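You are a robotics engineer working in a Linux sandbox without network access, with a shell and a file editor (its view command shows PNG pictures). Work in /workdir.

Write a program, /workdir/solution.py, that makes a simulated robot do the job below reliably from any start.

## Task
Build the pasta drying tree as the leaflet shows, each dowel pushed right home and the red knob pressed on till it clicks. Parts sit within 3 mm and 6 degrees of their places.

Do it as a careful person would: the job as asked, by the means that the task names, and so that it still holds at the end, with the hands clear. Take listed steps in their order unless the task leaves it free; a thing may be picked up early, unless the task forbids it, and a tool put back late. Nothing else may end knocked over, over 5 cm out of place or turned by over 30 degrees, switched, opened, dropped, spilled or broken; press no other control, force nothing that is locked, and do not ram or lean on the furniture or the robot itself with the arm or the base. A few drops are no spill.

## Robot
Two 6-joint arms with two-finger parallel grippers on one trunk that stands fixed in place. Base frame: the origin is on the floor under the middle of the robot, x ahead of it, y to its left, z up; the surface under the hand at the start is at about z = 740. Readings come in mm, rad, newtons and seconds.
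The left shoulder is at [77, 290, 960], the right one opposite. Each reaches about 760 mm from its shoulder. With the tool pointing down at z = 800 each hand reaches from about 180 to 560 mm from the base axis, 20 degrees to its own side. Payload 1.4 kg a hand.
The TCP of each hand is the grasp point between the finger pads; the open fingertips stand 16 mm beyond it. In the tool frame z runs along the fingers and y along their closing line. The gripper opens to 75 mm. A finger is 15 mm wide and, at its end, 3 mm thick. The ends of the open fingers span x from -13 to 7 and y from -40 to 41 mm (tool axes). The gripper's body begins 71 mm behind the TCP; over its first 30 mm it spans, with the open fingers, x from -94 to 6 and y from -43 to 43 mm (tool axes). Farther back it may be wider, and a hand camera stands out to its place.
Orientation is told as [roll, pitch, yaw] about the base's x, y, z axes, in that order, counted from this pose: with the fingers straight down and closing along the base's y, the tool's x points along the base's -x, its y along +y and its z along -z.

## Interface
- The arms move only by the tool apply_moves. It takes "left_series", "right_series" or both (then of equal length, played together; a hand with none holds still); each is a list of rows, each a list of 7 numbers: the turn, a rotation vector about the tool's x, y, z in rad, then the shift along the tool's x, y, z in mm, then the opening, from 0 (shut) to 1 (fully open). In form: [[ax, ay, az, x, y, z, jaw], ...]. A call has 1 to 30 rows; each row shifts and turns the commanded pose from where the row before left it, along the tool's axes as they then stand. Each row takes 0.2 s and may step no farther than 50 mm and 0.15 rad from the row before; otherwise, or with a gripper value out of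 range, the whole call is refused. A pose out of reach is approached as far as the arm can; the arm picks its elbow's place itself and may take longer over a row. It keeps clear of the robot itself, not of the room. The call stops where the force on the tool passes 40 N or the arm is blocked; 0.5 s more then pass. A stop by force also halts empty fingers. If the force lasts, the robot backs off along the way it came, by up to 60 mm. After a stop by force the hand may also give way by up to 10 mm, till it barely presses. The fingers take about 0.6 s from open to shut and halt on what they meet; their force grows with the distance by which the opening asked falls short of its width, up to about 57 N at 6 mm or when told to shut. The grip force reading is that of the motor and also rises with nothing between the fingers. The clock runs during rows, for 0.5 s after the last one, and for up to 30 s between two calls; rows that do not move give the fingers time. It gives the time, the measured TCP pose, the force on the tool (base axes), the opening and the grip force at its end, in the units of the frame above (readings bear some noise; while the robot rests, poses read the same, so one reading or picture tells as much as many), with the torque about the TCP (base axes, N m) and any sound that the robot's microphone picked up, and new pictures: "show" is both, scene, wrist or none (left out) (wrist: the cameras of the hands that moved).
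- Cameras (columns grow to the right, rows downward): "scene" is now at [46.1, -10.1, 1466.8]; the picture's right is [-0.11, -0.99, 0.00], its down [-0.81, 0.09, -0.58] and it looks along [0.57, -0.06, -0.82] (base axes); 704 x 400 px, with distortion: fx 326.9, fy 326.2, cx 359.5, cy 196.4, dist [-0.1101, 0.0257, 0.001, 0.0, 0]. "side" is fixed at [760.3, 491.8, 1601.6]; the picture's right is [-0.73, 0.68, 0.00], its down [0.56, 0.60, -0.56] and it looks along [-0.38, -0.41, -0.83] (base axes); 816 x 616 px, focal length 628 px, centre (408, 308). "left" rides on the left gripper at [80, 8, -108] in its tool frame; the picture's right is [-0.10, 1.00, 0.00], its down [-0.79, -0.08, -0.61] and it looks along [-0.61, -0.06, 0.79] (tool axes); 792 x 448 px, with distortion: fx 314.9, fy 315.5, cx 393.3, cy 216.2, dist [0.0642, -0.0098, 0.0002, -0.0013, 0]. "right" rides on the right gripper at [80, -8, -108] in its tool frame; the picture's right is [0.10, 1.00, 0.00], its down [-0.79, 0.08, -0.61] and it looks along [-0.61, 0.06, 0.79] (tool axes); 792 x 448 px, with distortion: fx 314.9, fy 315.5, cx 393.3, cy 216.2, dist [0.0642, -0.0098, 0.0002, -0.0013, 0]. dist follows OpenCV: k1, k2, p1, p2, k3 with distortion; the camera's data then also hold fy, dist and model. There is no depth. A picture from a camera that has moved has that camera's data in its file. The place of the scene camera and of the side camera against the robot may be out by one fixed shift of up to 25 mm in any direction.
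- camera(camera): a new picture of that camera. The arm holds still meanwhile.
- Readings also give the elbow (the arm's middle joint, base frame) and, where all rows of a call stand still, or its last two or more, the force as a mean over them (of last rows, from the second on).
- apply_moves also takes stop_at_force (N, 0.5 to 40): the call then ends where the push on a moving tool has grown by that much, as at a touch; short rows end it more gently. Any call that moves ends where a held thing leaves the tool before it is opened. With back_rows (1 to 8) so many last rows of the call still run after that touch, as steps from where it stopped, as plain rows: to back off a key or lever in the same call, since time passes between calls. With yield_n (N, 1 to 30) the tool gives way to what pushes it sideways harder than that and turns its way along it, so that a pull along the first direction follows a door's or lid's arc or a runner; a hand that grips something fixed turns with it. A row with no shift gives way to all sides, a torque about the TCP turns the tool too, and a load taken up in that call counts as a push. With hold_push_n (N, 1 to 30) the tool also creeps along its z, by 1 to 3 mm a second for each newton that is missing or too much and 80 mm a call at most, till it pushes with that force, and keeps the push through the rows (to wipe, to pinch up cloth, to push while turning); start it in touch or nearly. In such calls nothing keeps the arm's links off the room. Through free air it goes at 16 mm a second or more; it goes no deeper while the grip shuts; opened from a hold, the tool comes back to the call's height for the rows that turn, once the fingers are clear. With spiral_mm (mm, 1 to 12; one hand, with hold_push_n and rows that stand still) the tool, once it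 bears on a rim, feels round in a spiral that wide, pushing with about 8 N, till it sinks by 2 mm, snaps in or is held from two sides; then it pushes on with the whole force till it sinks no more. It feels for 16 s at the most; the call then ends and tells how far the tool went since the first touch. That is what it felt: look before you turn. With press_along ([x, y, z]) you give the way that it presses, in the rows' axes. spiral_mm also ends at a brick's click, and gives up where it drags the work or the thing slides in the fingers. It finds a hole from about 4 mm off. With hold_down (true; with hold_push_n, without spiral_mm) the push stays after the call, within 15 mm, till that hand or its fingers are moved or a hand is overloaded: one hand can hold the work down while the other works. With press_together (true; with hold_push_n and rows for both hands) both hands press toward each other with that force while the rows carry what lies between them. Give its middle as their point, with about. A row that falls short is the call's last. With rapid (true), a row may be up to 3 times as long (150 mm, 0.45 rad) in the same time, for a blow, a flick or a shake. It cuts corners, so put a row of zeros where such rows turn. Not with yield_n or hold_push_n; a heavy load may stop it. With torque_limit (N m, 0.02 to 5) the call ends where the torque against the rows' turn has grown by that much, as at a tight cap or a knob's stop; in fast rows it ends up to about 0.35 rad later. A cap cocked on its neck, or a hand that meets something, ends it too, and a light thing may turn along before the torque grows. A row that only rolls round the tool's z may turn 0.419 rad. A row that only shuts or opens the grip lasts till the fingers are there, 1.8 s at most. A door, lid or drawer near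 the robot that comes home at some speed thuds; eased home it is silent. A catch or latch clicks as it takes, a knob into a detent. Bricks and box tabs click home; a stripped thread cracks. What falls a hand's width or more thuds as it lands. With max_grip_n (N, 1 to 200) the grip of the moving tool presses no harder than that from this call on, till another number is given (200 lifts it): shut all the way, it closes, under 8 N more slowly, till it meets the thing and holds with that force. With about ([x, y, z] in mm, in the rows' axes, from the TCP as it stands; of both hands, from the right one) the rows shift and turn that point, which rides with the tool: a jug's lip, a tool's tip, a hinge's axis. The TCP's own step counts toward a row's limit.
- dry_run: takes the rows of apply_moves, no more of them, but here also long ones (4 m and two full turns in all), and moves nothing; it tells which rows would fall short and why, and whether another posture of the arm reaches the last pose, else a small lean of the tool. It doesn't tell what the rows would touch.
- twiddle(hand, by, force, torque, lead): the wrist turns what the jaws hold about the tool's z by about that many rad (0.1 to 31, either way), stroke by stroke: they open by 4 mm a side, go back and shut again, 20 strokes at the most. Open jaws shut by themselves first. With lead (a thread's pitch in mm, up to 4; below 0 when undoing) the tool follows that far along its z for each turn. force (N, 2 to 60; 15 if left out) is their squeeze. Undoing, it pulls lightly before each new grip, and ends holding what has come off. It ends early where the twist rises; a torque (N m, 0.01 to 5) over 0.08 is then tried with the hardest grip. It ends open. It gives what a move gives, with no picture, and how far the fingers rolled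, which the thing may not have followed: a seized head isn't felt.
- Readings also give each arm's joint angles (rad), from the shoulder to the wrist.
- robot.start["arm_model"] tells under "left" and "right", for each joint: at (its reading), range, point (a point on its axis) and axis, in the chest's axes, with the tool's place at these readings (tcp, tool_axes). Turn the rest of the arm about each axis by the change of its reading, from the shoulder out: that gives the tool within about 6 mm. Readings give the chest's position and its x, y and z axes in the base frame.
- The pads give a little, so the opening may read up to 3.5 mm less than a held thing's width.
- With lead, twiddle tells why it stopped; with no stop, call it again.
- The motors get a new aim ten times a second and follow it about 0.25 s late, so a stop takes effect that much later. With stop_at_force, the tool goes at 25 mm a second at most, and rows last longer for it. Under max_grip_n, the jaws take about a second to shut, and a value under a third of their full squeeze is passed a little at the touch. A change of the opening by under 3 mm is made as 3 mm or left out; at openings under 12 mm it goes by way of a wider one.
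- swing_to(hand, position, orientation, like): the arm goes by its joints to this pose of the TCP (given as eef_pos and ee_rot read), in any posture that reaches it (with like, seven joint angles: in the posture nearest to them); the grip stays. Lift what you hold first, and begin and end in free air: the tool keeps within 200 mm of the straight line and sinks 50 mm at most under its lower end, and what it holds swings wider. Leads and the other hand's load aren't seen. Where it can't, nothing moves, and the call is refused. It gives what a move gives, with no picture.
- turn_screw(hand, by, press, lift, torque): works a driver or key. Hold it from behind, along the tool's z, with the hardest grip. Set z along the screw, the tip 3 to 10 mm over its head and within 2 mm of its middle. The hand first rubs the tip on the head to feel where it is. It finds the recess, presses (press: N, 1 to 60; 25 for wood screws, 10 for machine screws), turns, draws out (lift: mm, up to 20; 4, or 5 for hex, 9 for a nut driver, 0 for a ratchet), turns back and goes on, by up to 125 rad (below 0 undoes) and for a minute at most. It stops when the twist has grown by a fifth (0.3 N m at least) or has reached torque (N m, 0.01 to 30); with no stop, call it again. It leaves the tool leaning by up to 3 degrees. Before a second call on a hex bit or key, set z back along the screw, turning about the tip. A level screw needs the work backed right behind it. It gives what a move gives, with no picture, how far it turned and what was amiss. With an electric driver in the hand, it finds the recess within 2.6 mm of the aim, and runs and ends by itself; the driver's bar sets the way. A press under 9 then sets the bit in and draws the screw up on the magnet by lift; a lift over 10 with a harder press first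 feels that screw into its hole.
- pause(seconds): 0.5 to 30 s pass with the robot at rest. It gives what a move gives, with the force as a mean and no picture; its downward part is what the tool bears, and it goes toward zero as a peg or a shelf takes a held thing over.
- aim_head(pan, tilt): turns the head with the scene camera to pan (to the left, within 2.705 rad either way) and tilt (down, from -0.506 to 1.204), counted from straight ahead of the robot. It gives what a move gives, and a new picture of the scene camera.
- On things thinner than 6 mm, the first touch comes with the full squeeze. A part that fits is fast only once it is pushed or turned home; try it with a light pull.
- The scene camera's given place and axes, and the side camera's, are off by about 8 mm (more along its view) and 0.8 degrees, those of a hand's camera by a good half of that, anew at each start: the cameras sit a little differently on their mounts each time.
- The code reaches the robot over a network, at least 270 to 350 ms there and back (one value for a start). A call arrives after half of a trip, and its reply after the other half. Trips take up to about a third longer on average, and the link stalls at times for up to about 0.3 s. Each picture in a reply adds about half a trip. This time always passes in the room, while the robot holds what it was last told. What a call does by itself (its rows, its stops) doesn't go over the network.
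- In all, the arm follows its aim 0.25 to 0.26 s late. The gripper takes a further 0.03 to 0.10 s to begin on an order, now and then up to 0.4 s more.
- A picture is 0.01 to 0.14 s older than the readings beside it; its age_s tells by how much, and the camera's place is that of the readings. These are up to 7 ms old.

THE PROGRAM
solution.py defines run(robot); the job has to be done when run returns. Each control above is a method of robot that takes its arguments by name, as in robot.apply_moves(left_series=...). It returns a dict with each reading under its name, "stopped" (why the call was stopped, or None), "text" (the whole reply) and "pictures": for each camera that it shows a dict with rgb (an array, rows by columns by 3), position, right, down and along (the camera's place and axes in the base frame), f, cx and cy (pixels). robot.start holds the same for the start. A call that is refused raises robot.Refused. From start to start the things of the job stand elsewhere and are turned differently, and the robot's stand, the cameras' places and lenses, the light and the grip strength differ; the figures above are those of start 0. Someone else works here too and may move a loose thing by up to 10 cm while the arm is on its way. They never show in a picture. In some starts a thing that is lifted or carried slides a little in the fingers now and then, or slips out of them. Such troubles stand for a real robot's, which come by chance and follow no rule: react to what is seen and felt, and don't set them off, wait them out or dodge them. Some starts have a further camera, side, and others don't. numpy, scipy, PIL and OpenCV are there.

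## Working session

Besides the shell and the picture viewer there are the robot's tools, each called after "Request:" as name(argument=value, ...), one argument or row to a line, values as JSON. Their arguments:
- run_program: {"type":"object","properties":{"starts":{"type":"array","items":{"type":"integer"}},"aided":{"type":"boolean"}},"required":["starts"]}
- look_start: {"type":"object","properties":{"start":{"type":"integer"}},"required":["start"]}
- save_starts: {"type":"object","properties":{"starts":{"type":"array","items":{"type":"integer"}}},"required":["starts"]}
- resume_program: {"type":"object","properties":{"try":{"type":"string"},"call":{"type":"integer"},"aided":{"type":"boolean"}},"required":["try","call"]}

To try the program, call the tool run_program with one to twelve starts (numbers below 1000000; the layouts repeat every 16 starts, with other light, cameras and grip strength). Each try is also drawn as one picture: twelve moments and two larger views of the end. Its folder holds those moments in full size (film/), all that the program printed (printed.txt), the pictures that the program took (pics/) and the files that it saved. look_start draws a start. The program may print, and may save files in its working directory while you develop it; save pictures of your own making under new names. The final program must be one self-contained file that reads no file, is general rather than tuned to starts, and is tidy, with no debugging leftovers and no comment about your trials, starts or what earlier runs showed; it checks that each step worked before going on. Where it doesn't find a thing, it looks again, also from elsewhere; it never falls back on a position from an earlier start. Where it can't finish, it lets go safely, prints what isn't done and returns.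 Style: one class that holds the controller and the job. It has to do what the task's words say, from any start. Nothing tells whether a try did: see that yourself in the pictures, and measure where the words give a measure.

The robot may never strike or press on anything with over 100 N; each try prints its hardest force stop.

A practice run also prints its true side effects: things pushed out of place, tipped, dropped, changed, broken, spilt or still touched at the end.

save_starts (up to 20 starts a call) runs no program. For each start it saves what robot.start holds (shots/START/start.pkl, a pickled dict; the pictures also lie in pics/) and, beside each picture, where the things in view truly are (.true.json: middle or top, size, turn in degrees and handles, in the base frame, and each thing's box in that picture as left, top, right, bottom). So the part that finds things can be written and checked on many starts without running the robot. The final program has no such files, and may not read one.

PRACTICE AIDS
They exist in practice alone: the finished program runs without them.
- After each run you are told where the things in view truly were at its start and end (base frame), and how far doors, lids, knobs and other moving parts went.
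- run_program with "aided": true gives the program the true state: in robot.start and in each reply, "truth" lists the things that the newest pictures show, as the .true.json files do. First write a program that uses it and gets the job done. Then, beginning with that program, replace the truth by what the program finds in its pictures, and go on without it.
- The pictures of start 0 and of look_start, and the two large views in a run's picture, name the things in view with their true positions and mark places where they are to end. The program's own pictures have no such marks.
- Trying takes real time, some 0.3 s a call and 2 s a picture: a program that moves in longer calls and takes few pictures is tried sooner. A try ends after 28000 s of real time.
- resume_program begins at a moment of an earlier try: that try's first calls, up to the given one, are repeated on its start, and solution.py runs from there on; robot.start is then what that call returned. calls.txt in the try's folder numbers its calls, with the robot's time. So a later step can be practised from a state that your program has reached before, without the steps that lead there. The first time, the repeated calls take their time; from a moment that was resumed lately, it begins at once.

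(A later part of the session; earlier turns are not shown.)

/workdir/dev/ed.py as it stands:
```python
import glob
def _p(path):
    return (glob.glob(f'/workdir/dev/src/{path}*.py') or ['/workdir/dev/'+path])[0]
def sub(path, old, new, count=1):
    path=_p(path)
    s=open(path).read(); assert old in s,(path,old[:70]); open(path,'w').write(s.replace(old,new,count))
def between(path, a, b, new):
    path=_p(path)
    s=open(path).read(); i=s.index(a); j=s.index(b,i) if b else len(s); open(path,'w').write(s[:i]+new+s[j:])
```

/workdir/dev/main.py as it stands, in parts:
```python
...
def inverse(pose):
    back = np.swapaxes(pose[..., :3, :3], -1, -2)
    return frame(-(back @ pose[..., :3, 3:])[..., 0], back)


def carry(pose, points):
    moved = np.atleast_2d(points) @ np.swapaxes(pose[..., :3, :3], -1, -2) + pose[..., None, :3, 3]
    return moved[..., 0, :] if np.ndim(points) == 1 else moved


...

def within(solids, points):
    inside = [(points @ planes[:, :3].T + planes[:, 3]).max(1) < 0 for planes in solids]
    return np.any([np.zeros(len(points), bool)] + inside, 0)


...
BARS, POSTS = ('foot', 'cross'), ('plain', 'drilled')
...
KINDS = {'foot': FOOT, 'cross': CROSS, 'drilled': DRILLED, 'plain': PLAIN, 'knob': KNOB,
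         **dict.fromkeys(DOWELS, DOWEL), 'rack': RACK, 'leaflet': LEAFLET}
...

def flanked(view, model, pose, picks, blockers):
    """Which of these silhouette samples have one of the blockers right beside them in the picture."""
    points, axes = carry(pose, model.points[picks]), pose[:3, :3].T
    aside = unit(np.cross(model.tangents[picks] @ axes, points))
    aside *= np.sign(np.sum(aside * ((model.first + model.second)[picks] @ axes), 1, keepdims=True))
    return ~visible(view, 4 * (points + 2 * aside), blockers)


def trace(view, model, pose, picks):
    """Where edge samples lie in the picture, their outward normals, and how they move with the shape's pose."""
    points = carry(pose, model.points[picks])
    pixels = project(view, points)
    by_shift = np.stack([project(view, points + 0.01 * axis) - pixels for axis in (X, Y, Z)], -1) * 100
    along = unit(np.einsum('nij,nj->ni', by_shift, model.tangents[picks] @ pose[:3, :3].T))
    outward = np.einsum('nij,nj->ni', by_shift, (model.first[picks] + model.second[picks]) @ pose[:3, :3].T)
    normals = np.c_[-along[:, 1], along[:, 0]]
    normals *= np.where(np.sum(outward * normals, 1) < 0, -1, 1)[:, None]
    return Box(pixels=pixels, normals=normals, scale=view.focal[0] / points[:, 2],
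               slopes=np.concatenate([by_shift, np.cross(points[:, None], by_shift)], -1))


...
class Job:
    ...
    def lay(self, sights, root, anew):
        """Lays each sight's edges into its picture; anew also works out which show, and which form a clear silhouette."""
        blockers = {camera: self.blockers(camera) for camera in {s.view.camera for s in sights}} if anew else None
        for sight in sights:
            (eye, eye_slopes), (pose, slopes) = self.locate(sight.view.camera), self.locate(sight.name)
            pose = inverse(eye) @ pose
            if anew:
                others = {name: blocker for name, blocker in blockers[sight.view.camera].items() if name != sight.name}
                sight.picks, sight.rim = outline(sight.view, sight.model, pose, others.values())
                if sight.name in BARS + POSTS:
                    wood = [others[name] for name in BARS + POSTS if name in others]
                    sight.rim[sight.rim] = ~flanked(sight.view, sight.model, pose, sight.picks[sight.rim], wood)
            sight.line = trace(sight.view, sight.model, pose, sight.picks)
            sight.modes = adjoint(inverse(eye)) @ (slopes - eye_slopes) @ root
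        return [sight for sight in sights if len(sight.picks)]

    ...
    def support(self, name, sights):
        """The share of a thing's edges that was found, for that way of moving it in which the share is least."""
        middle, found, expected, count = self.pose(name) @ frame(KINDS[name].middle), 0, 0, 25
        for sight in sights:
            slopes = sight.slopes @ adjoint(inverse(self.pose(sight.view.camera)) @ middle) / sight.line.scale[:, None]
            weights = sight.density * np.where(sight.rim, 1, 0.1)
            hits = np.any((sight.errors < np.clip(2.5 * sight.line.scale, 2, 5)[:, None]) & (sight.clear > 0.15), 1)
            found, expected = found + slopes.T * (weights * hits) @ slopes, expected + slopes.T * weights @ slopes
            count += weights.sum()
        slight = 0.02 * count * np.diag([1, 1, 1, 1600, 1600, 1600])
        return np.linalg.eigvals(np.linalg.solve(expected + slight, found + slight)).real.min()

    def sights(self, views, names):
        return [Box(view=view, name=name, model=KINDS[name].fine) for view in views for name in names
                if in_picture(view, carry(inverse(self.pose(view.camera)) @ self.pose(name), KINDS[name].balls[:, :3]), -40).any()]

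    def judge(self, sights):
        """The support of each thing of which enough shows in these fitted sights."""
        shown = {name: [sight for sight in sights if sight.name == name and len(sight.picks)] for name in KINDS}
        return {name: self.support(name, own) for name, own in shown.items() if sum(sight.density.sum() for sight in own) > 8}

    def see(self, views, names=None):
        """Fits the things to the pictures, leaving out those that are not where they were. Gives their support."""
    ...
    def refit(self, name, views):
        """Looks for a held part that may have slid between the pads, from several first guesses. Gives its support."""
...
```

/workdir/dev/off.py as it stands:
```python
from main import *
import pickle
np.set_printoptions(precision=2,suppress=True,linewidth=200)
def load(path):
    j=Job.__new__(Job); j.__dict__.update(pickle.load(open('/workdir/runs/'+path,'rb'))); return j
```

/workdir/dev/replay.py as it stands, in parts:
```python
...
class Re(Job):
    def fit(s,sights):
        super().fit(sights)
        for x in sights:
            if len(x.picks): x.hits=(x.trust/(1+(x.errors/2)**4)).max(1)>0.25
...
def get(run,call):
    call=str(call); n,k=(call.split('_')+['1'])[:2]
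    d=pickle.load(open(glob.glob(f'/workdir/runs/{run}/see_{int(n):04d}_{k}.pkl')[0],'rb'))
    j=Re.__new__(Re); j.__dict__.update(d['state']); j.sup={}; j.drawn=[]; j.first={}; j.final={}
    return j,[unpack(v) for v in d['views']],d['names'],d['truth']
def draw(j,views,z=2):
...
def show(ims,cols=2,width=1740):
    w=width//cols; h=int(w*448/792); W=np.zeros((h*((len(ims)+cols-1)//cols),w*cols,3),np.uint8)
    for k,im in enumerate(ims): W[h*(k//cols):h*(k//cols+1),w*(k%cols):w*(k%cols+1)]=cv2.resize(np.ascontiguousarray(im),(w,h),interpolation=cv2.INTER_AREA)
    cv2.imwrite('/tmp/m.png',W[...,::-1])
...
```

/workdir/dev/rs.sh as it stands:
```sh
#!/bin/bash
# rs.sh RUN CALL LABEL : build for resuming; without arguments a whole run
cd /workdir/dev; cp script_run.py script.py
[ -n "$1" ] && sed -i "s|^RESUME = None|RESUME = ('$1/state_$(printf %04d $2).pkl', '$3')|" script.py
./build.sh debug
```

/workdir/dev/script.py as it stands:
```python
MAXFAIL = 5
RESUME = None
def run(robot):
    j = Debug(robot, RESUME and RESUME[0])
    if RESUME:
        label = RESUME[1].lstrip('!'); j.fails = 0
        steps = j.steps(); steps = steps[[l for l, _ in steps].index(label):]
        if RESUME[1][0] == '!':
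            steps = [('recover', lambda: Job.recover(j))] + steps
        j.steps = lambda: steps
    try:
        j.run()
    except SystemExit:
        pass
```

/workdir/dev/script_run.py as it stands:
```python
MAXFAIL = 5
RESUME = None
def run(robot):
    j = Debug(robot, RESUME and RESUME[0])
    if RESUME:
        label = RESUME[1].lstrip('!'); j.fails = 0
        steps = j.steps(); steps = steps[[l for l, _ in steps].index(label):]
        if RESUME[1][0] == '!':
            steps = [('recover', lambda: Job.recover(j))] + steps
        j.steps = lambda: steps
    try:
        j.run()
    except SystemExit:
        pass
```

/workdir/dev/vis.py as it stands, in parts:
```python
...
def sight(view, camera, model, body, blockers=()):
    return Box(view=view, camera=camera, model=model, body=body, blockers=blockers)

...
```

View /tmp/m.png

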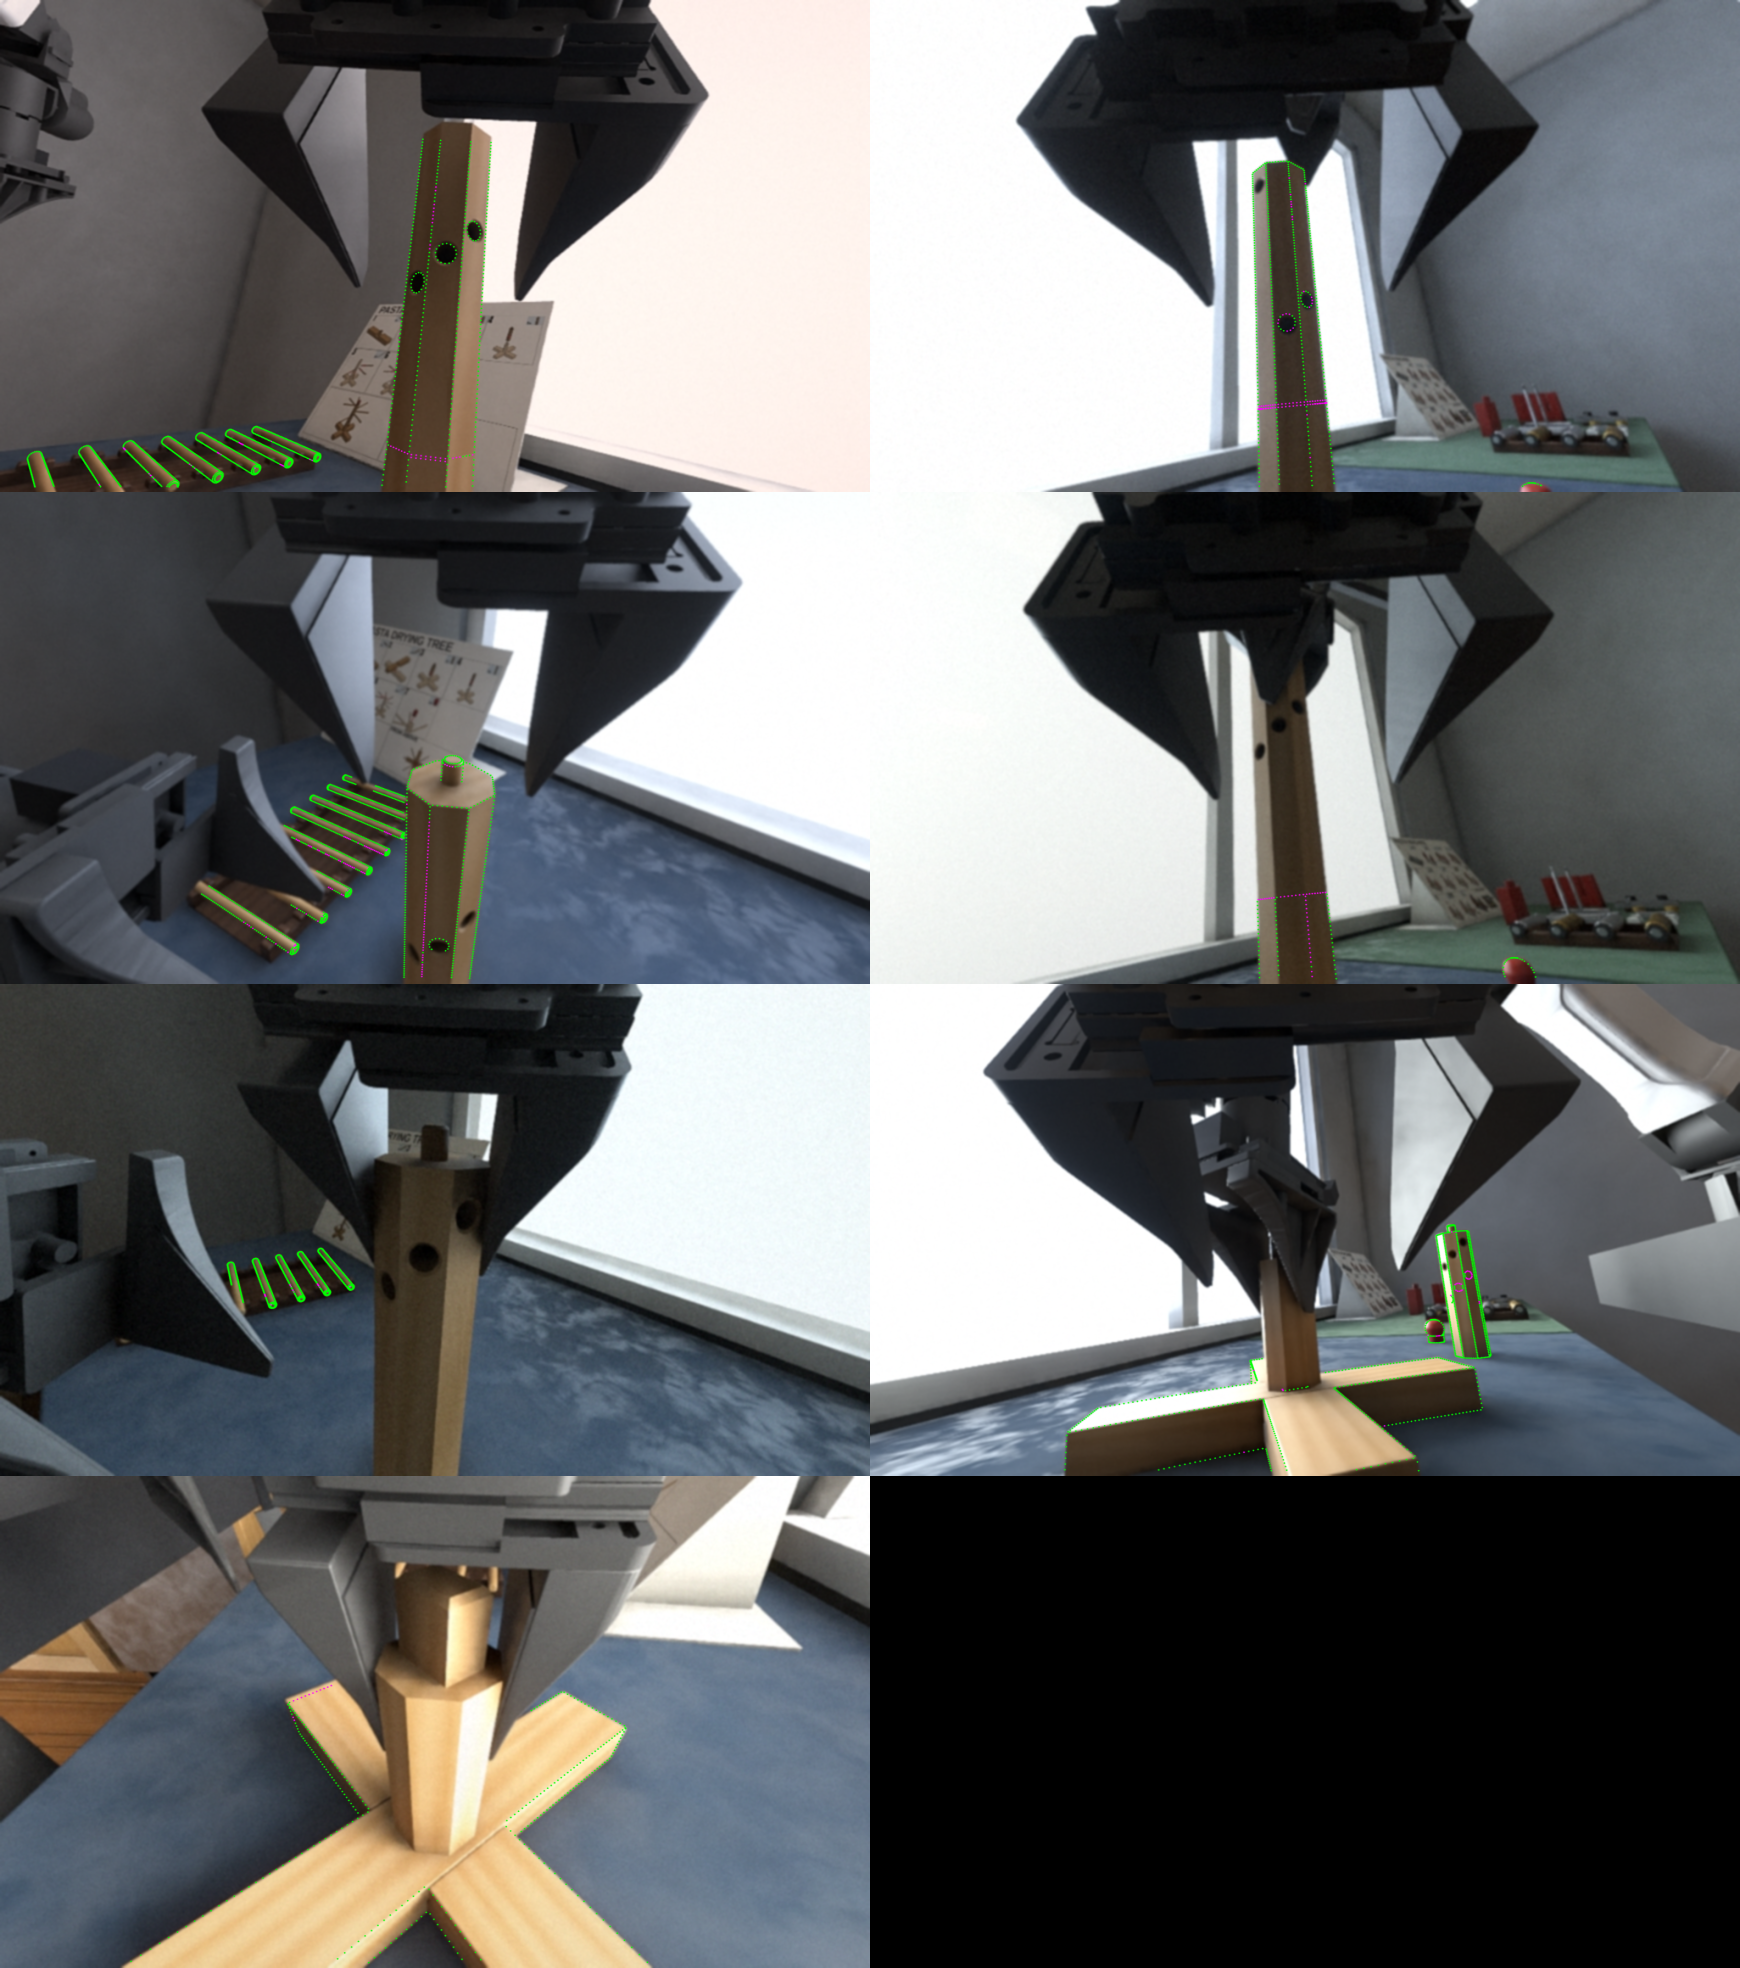

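```bash
cd /workdir/dev; python3 - <<'E'
from ed import *
between('40','def flanked','def trace','')
sub('30','''def within(solids, points):
    inside = [(points @ planes[:, :3].T + planes[:, 3]).max(1) < 0 for planes in solids]''','''def within(solids, points, margin=0.0):
    inside = [(points @ planes[:, :3].T + planes[:, 3]).max(1) < margin for planes in solids]''')
between('50','''                if sight.name in BARS + POSTS:''','''            sight.line = trace''','''                sight.say = np.where(sight.rim, 1, 0.1)
                for solids, place, _ in [others[name] for name in BARS + POSTS if name in others and sight.name in KINDS]:
                    seam = within(solids, carry(inverse(place) @ pose, sight.model.points[sight.picks]), 4.0)
                    sight.rim[seam], sight.say[seam] = False, 0
''')
sub('50','''"""Lays each sight's edges into its picture; anew also works out which show, and which form a clear silhouette."""''',
'''"""Lays each sight's edges into its picture; anew also works out which show. Seams between parts have no say."""''')
sub('50',"weights = sight.density * np.where(sight.rim, 1, 0.1)","weights = sight.density * sight.say")
E
./rs.sh; python3 - <<'E'
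from replay import *
for run,call in [('036_start17',c) for c in (187,194,201)]+[('036_start22',188),('036_start30',203),('036_start30',236),('036_start4',199),('036_start16',222)]:
    j,views,names,truth=get(run,call); t=time.time(); seen=j.see(views,names)
    print(run,call,{k:round(float(v),2) for k,v in seen.items() if k[:3]!='dow'},f'{time.time()-t:.1f}')
ims=[]
for call in (216,222):
    j,views,names,truth=get('036_start16',call); j.see(views,names); print(j.refit('drilled',views)); s=j.sights(views,['drilled']); j.fit(s); j.judge(s); ims+=draw(j,views)
show(ims)
E
```

```text
036_start17 187 {'drilled': 0.96, 'plain': 1.0} 0.4
036_start17 194 {'drilled': 0.99, 'plain': 1.0} 0.4
036_start17 201 {'drilled': 1.0, 'plain': 1.0} 0.4
036_start22 188 {'drilled': 0.95, 'plain': 1.0, 'knob': 1.0} 0.5
036_start30 203 {'plain': 0.93, 'knob': 1.0} 0.4
036_start30 236 {'drilled': 0.99, 'plain': 1.0, 'knob': 1.0} 0.5
036_start4 199 {'foot': 0.41, 'cross': 0.98, 'drilled': 0.94, 'knob': 0.92} 0.8
036_start16 222 {'plain': 1.0, 'knob': 1.0} 0.3
0.48095115936950983
0.286172150064551
```

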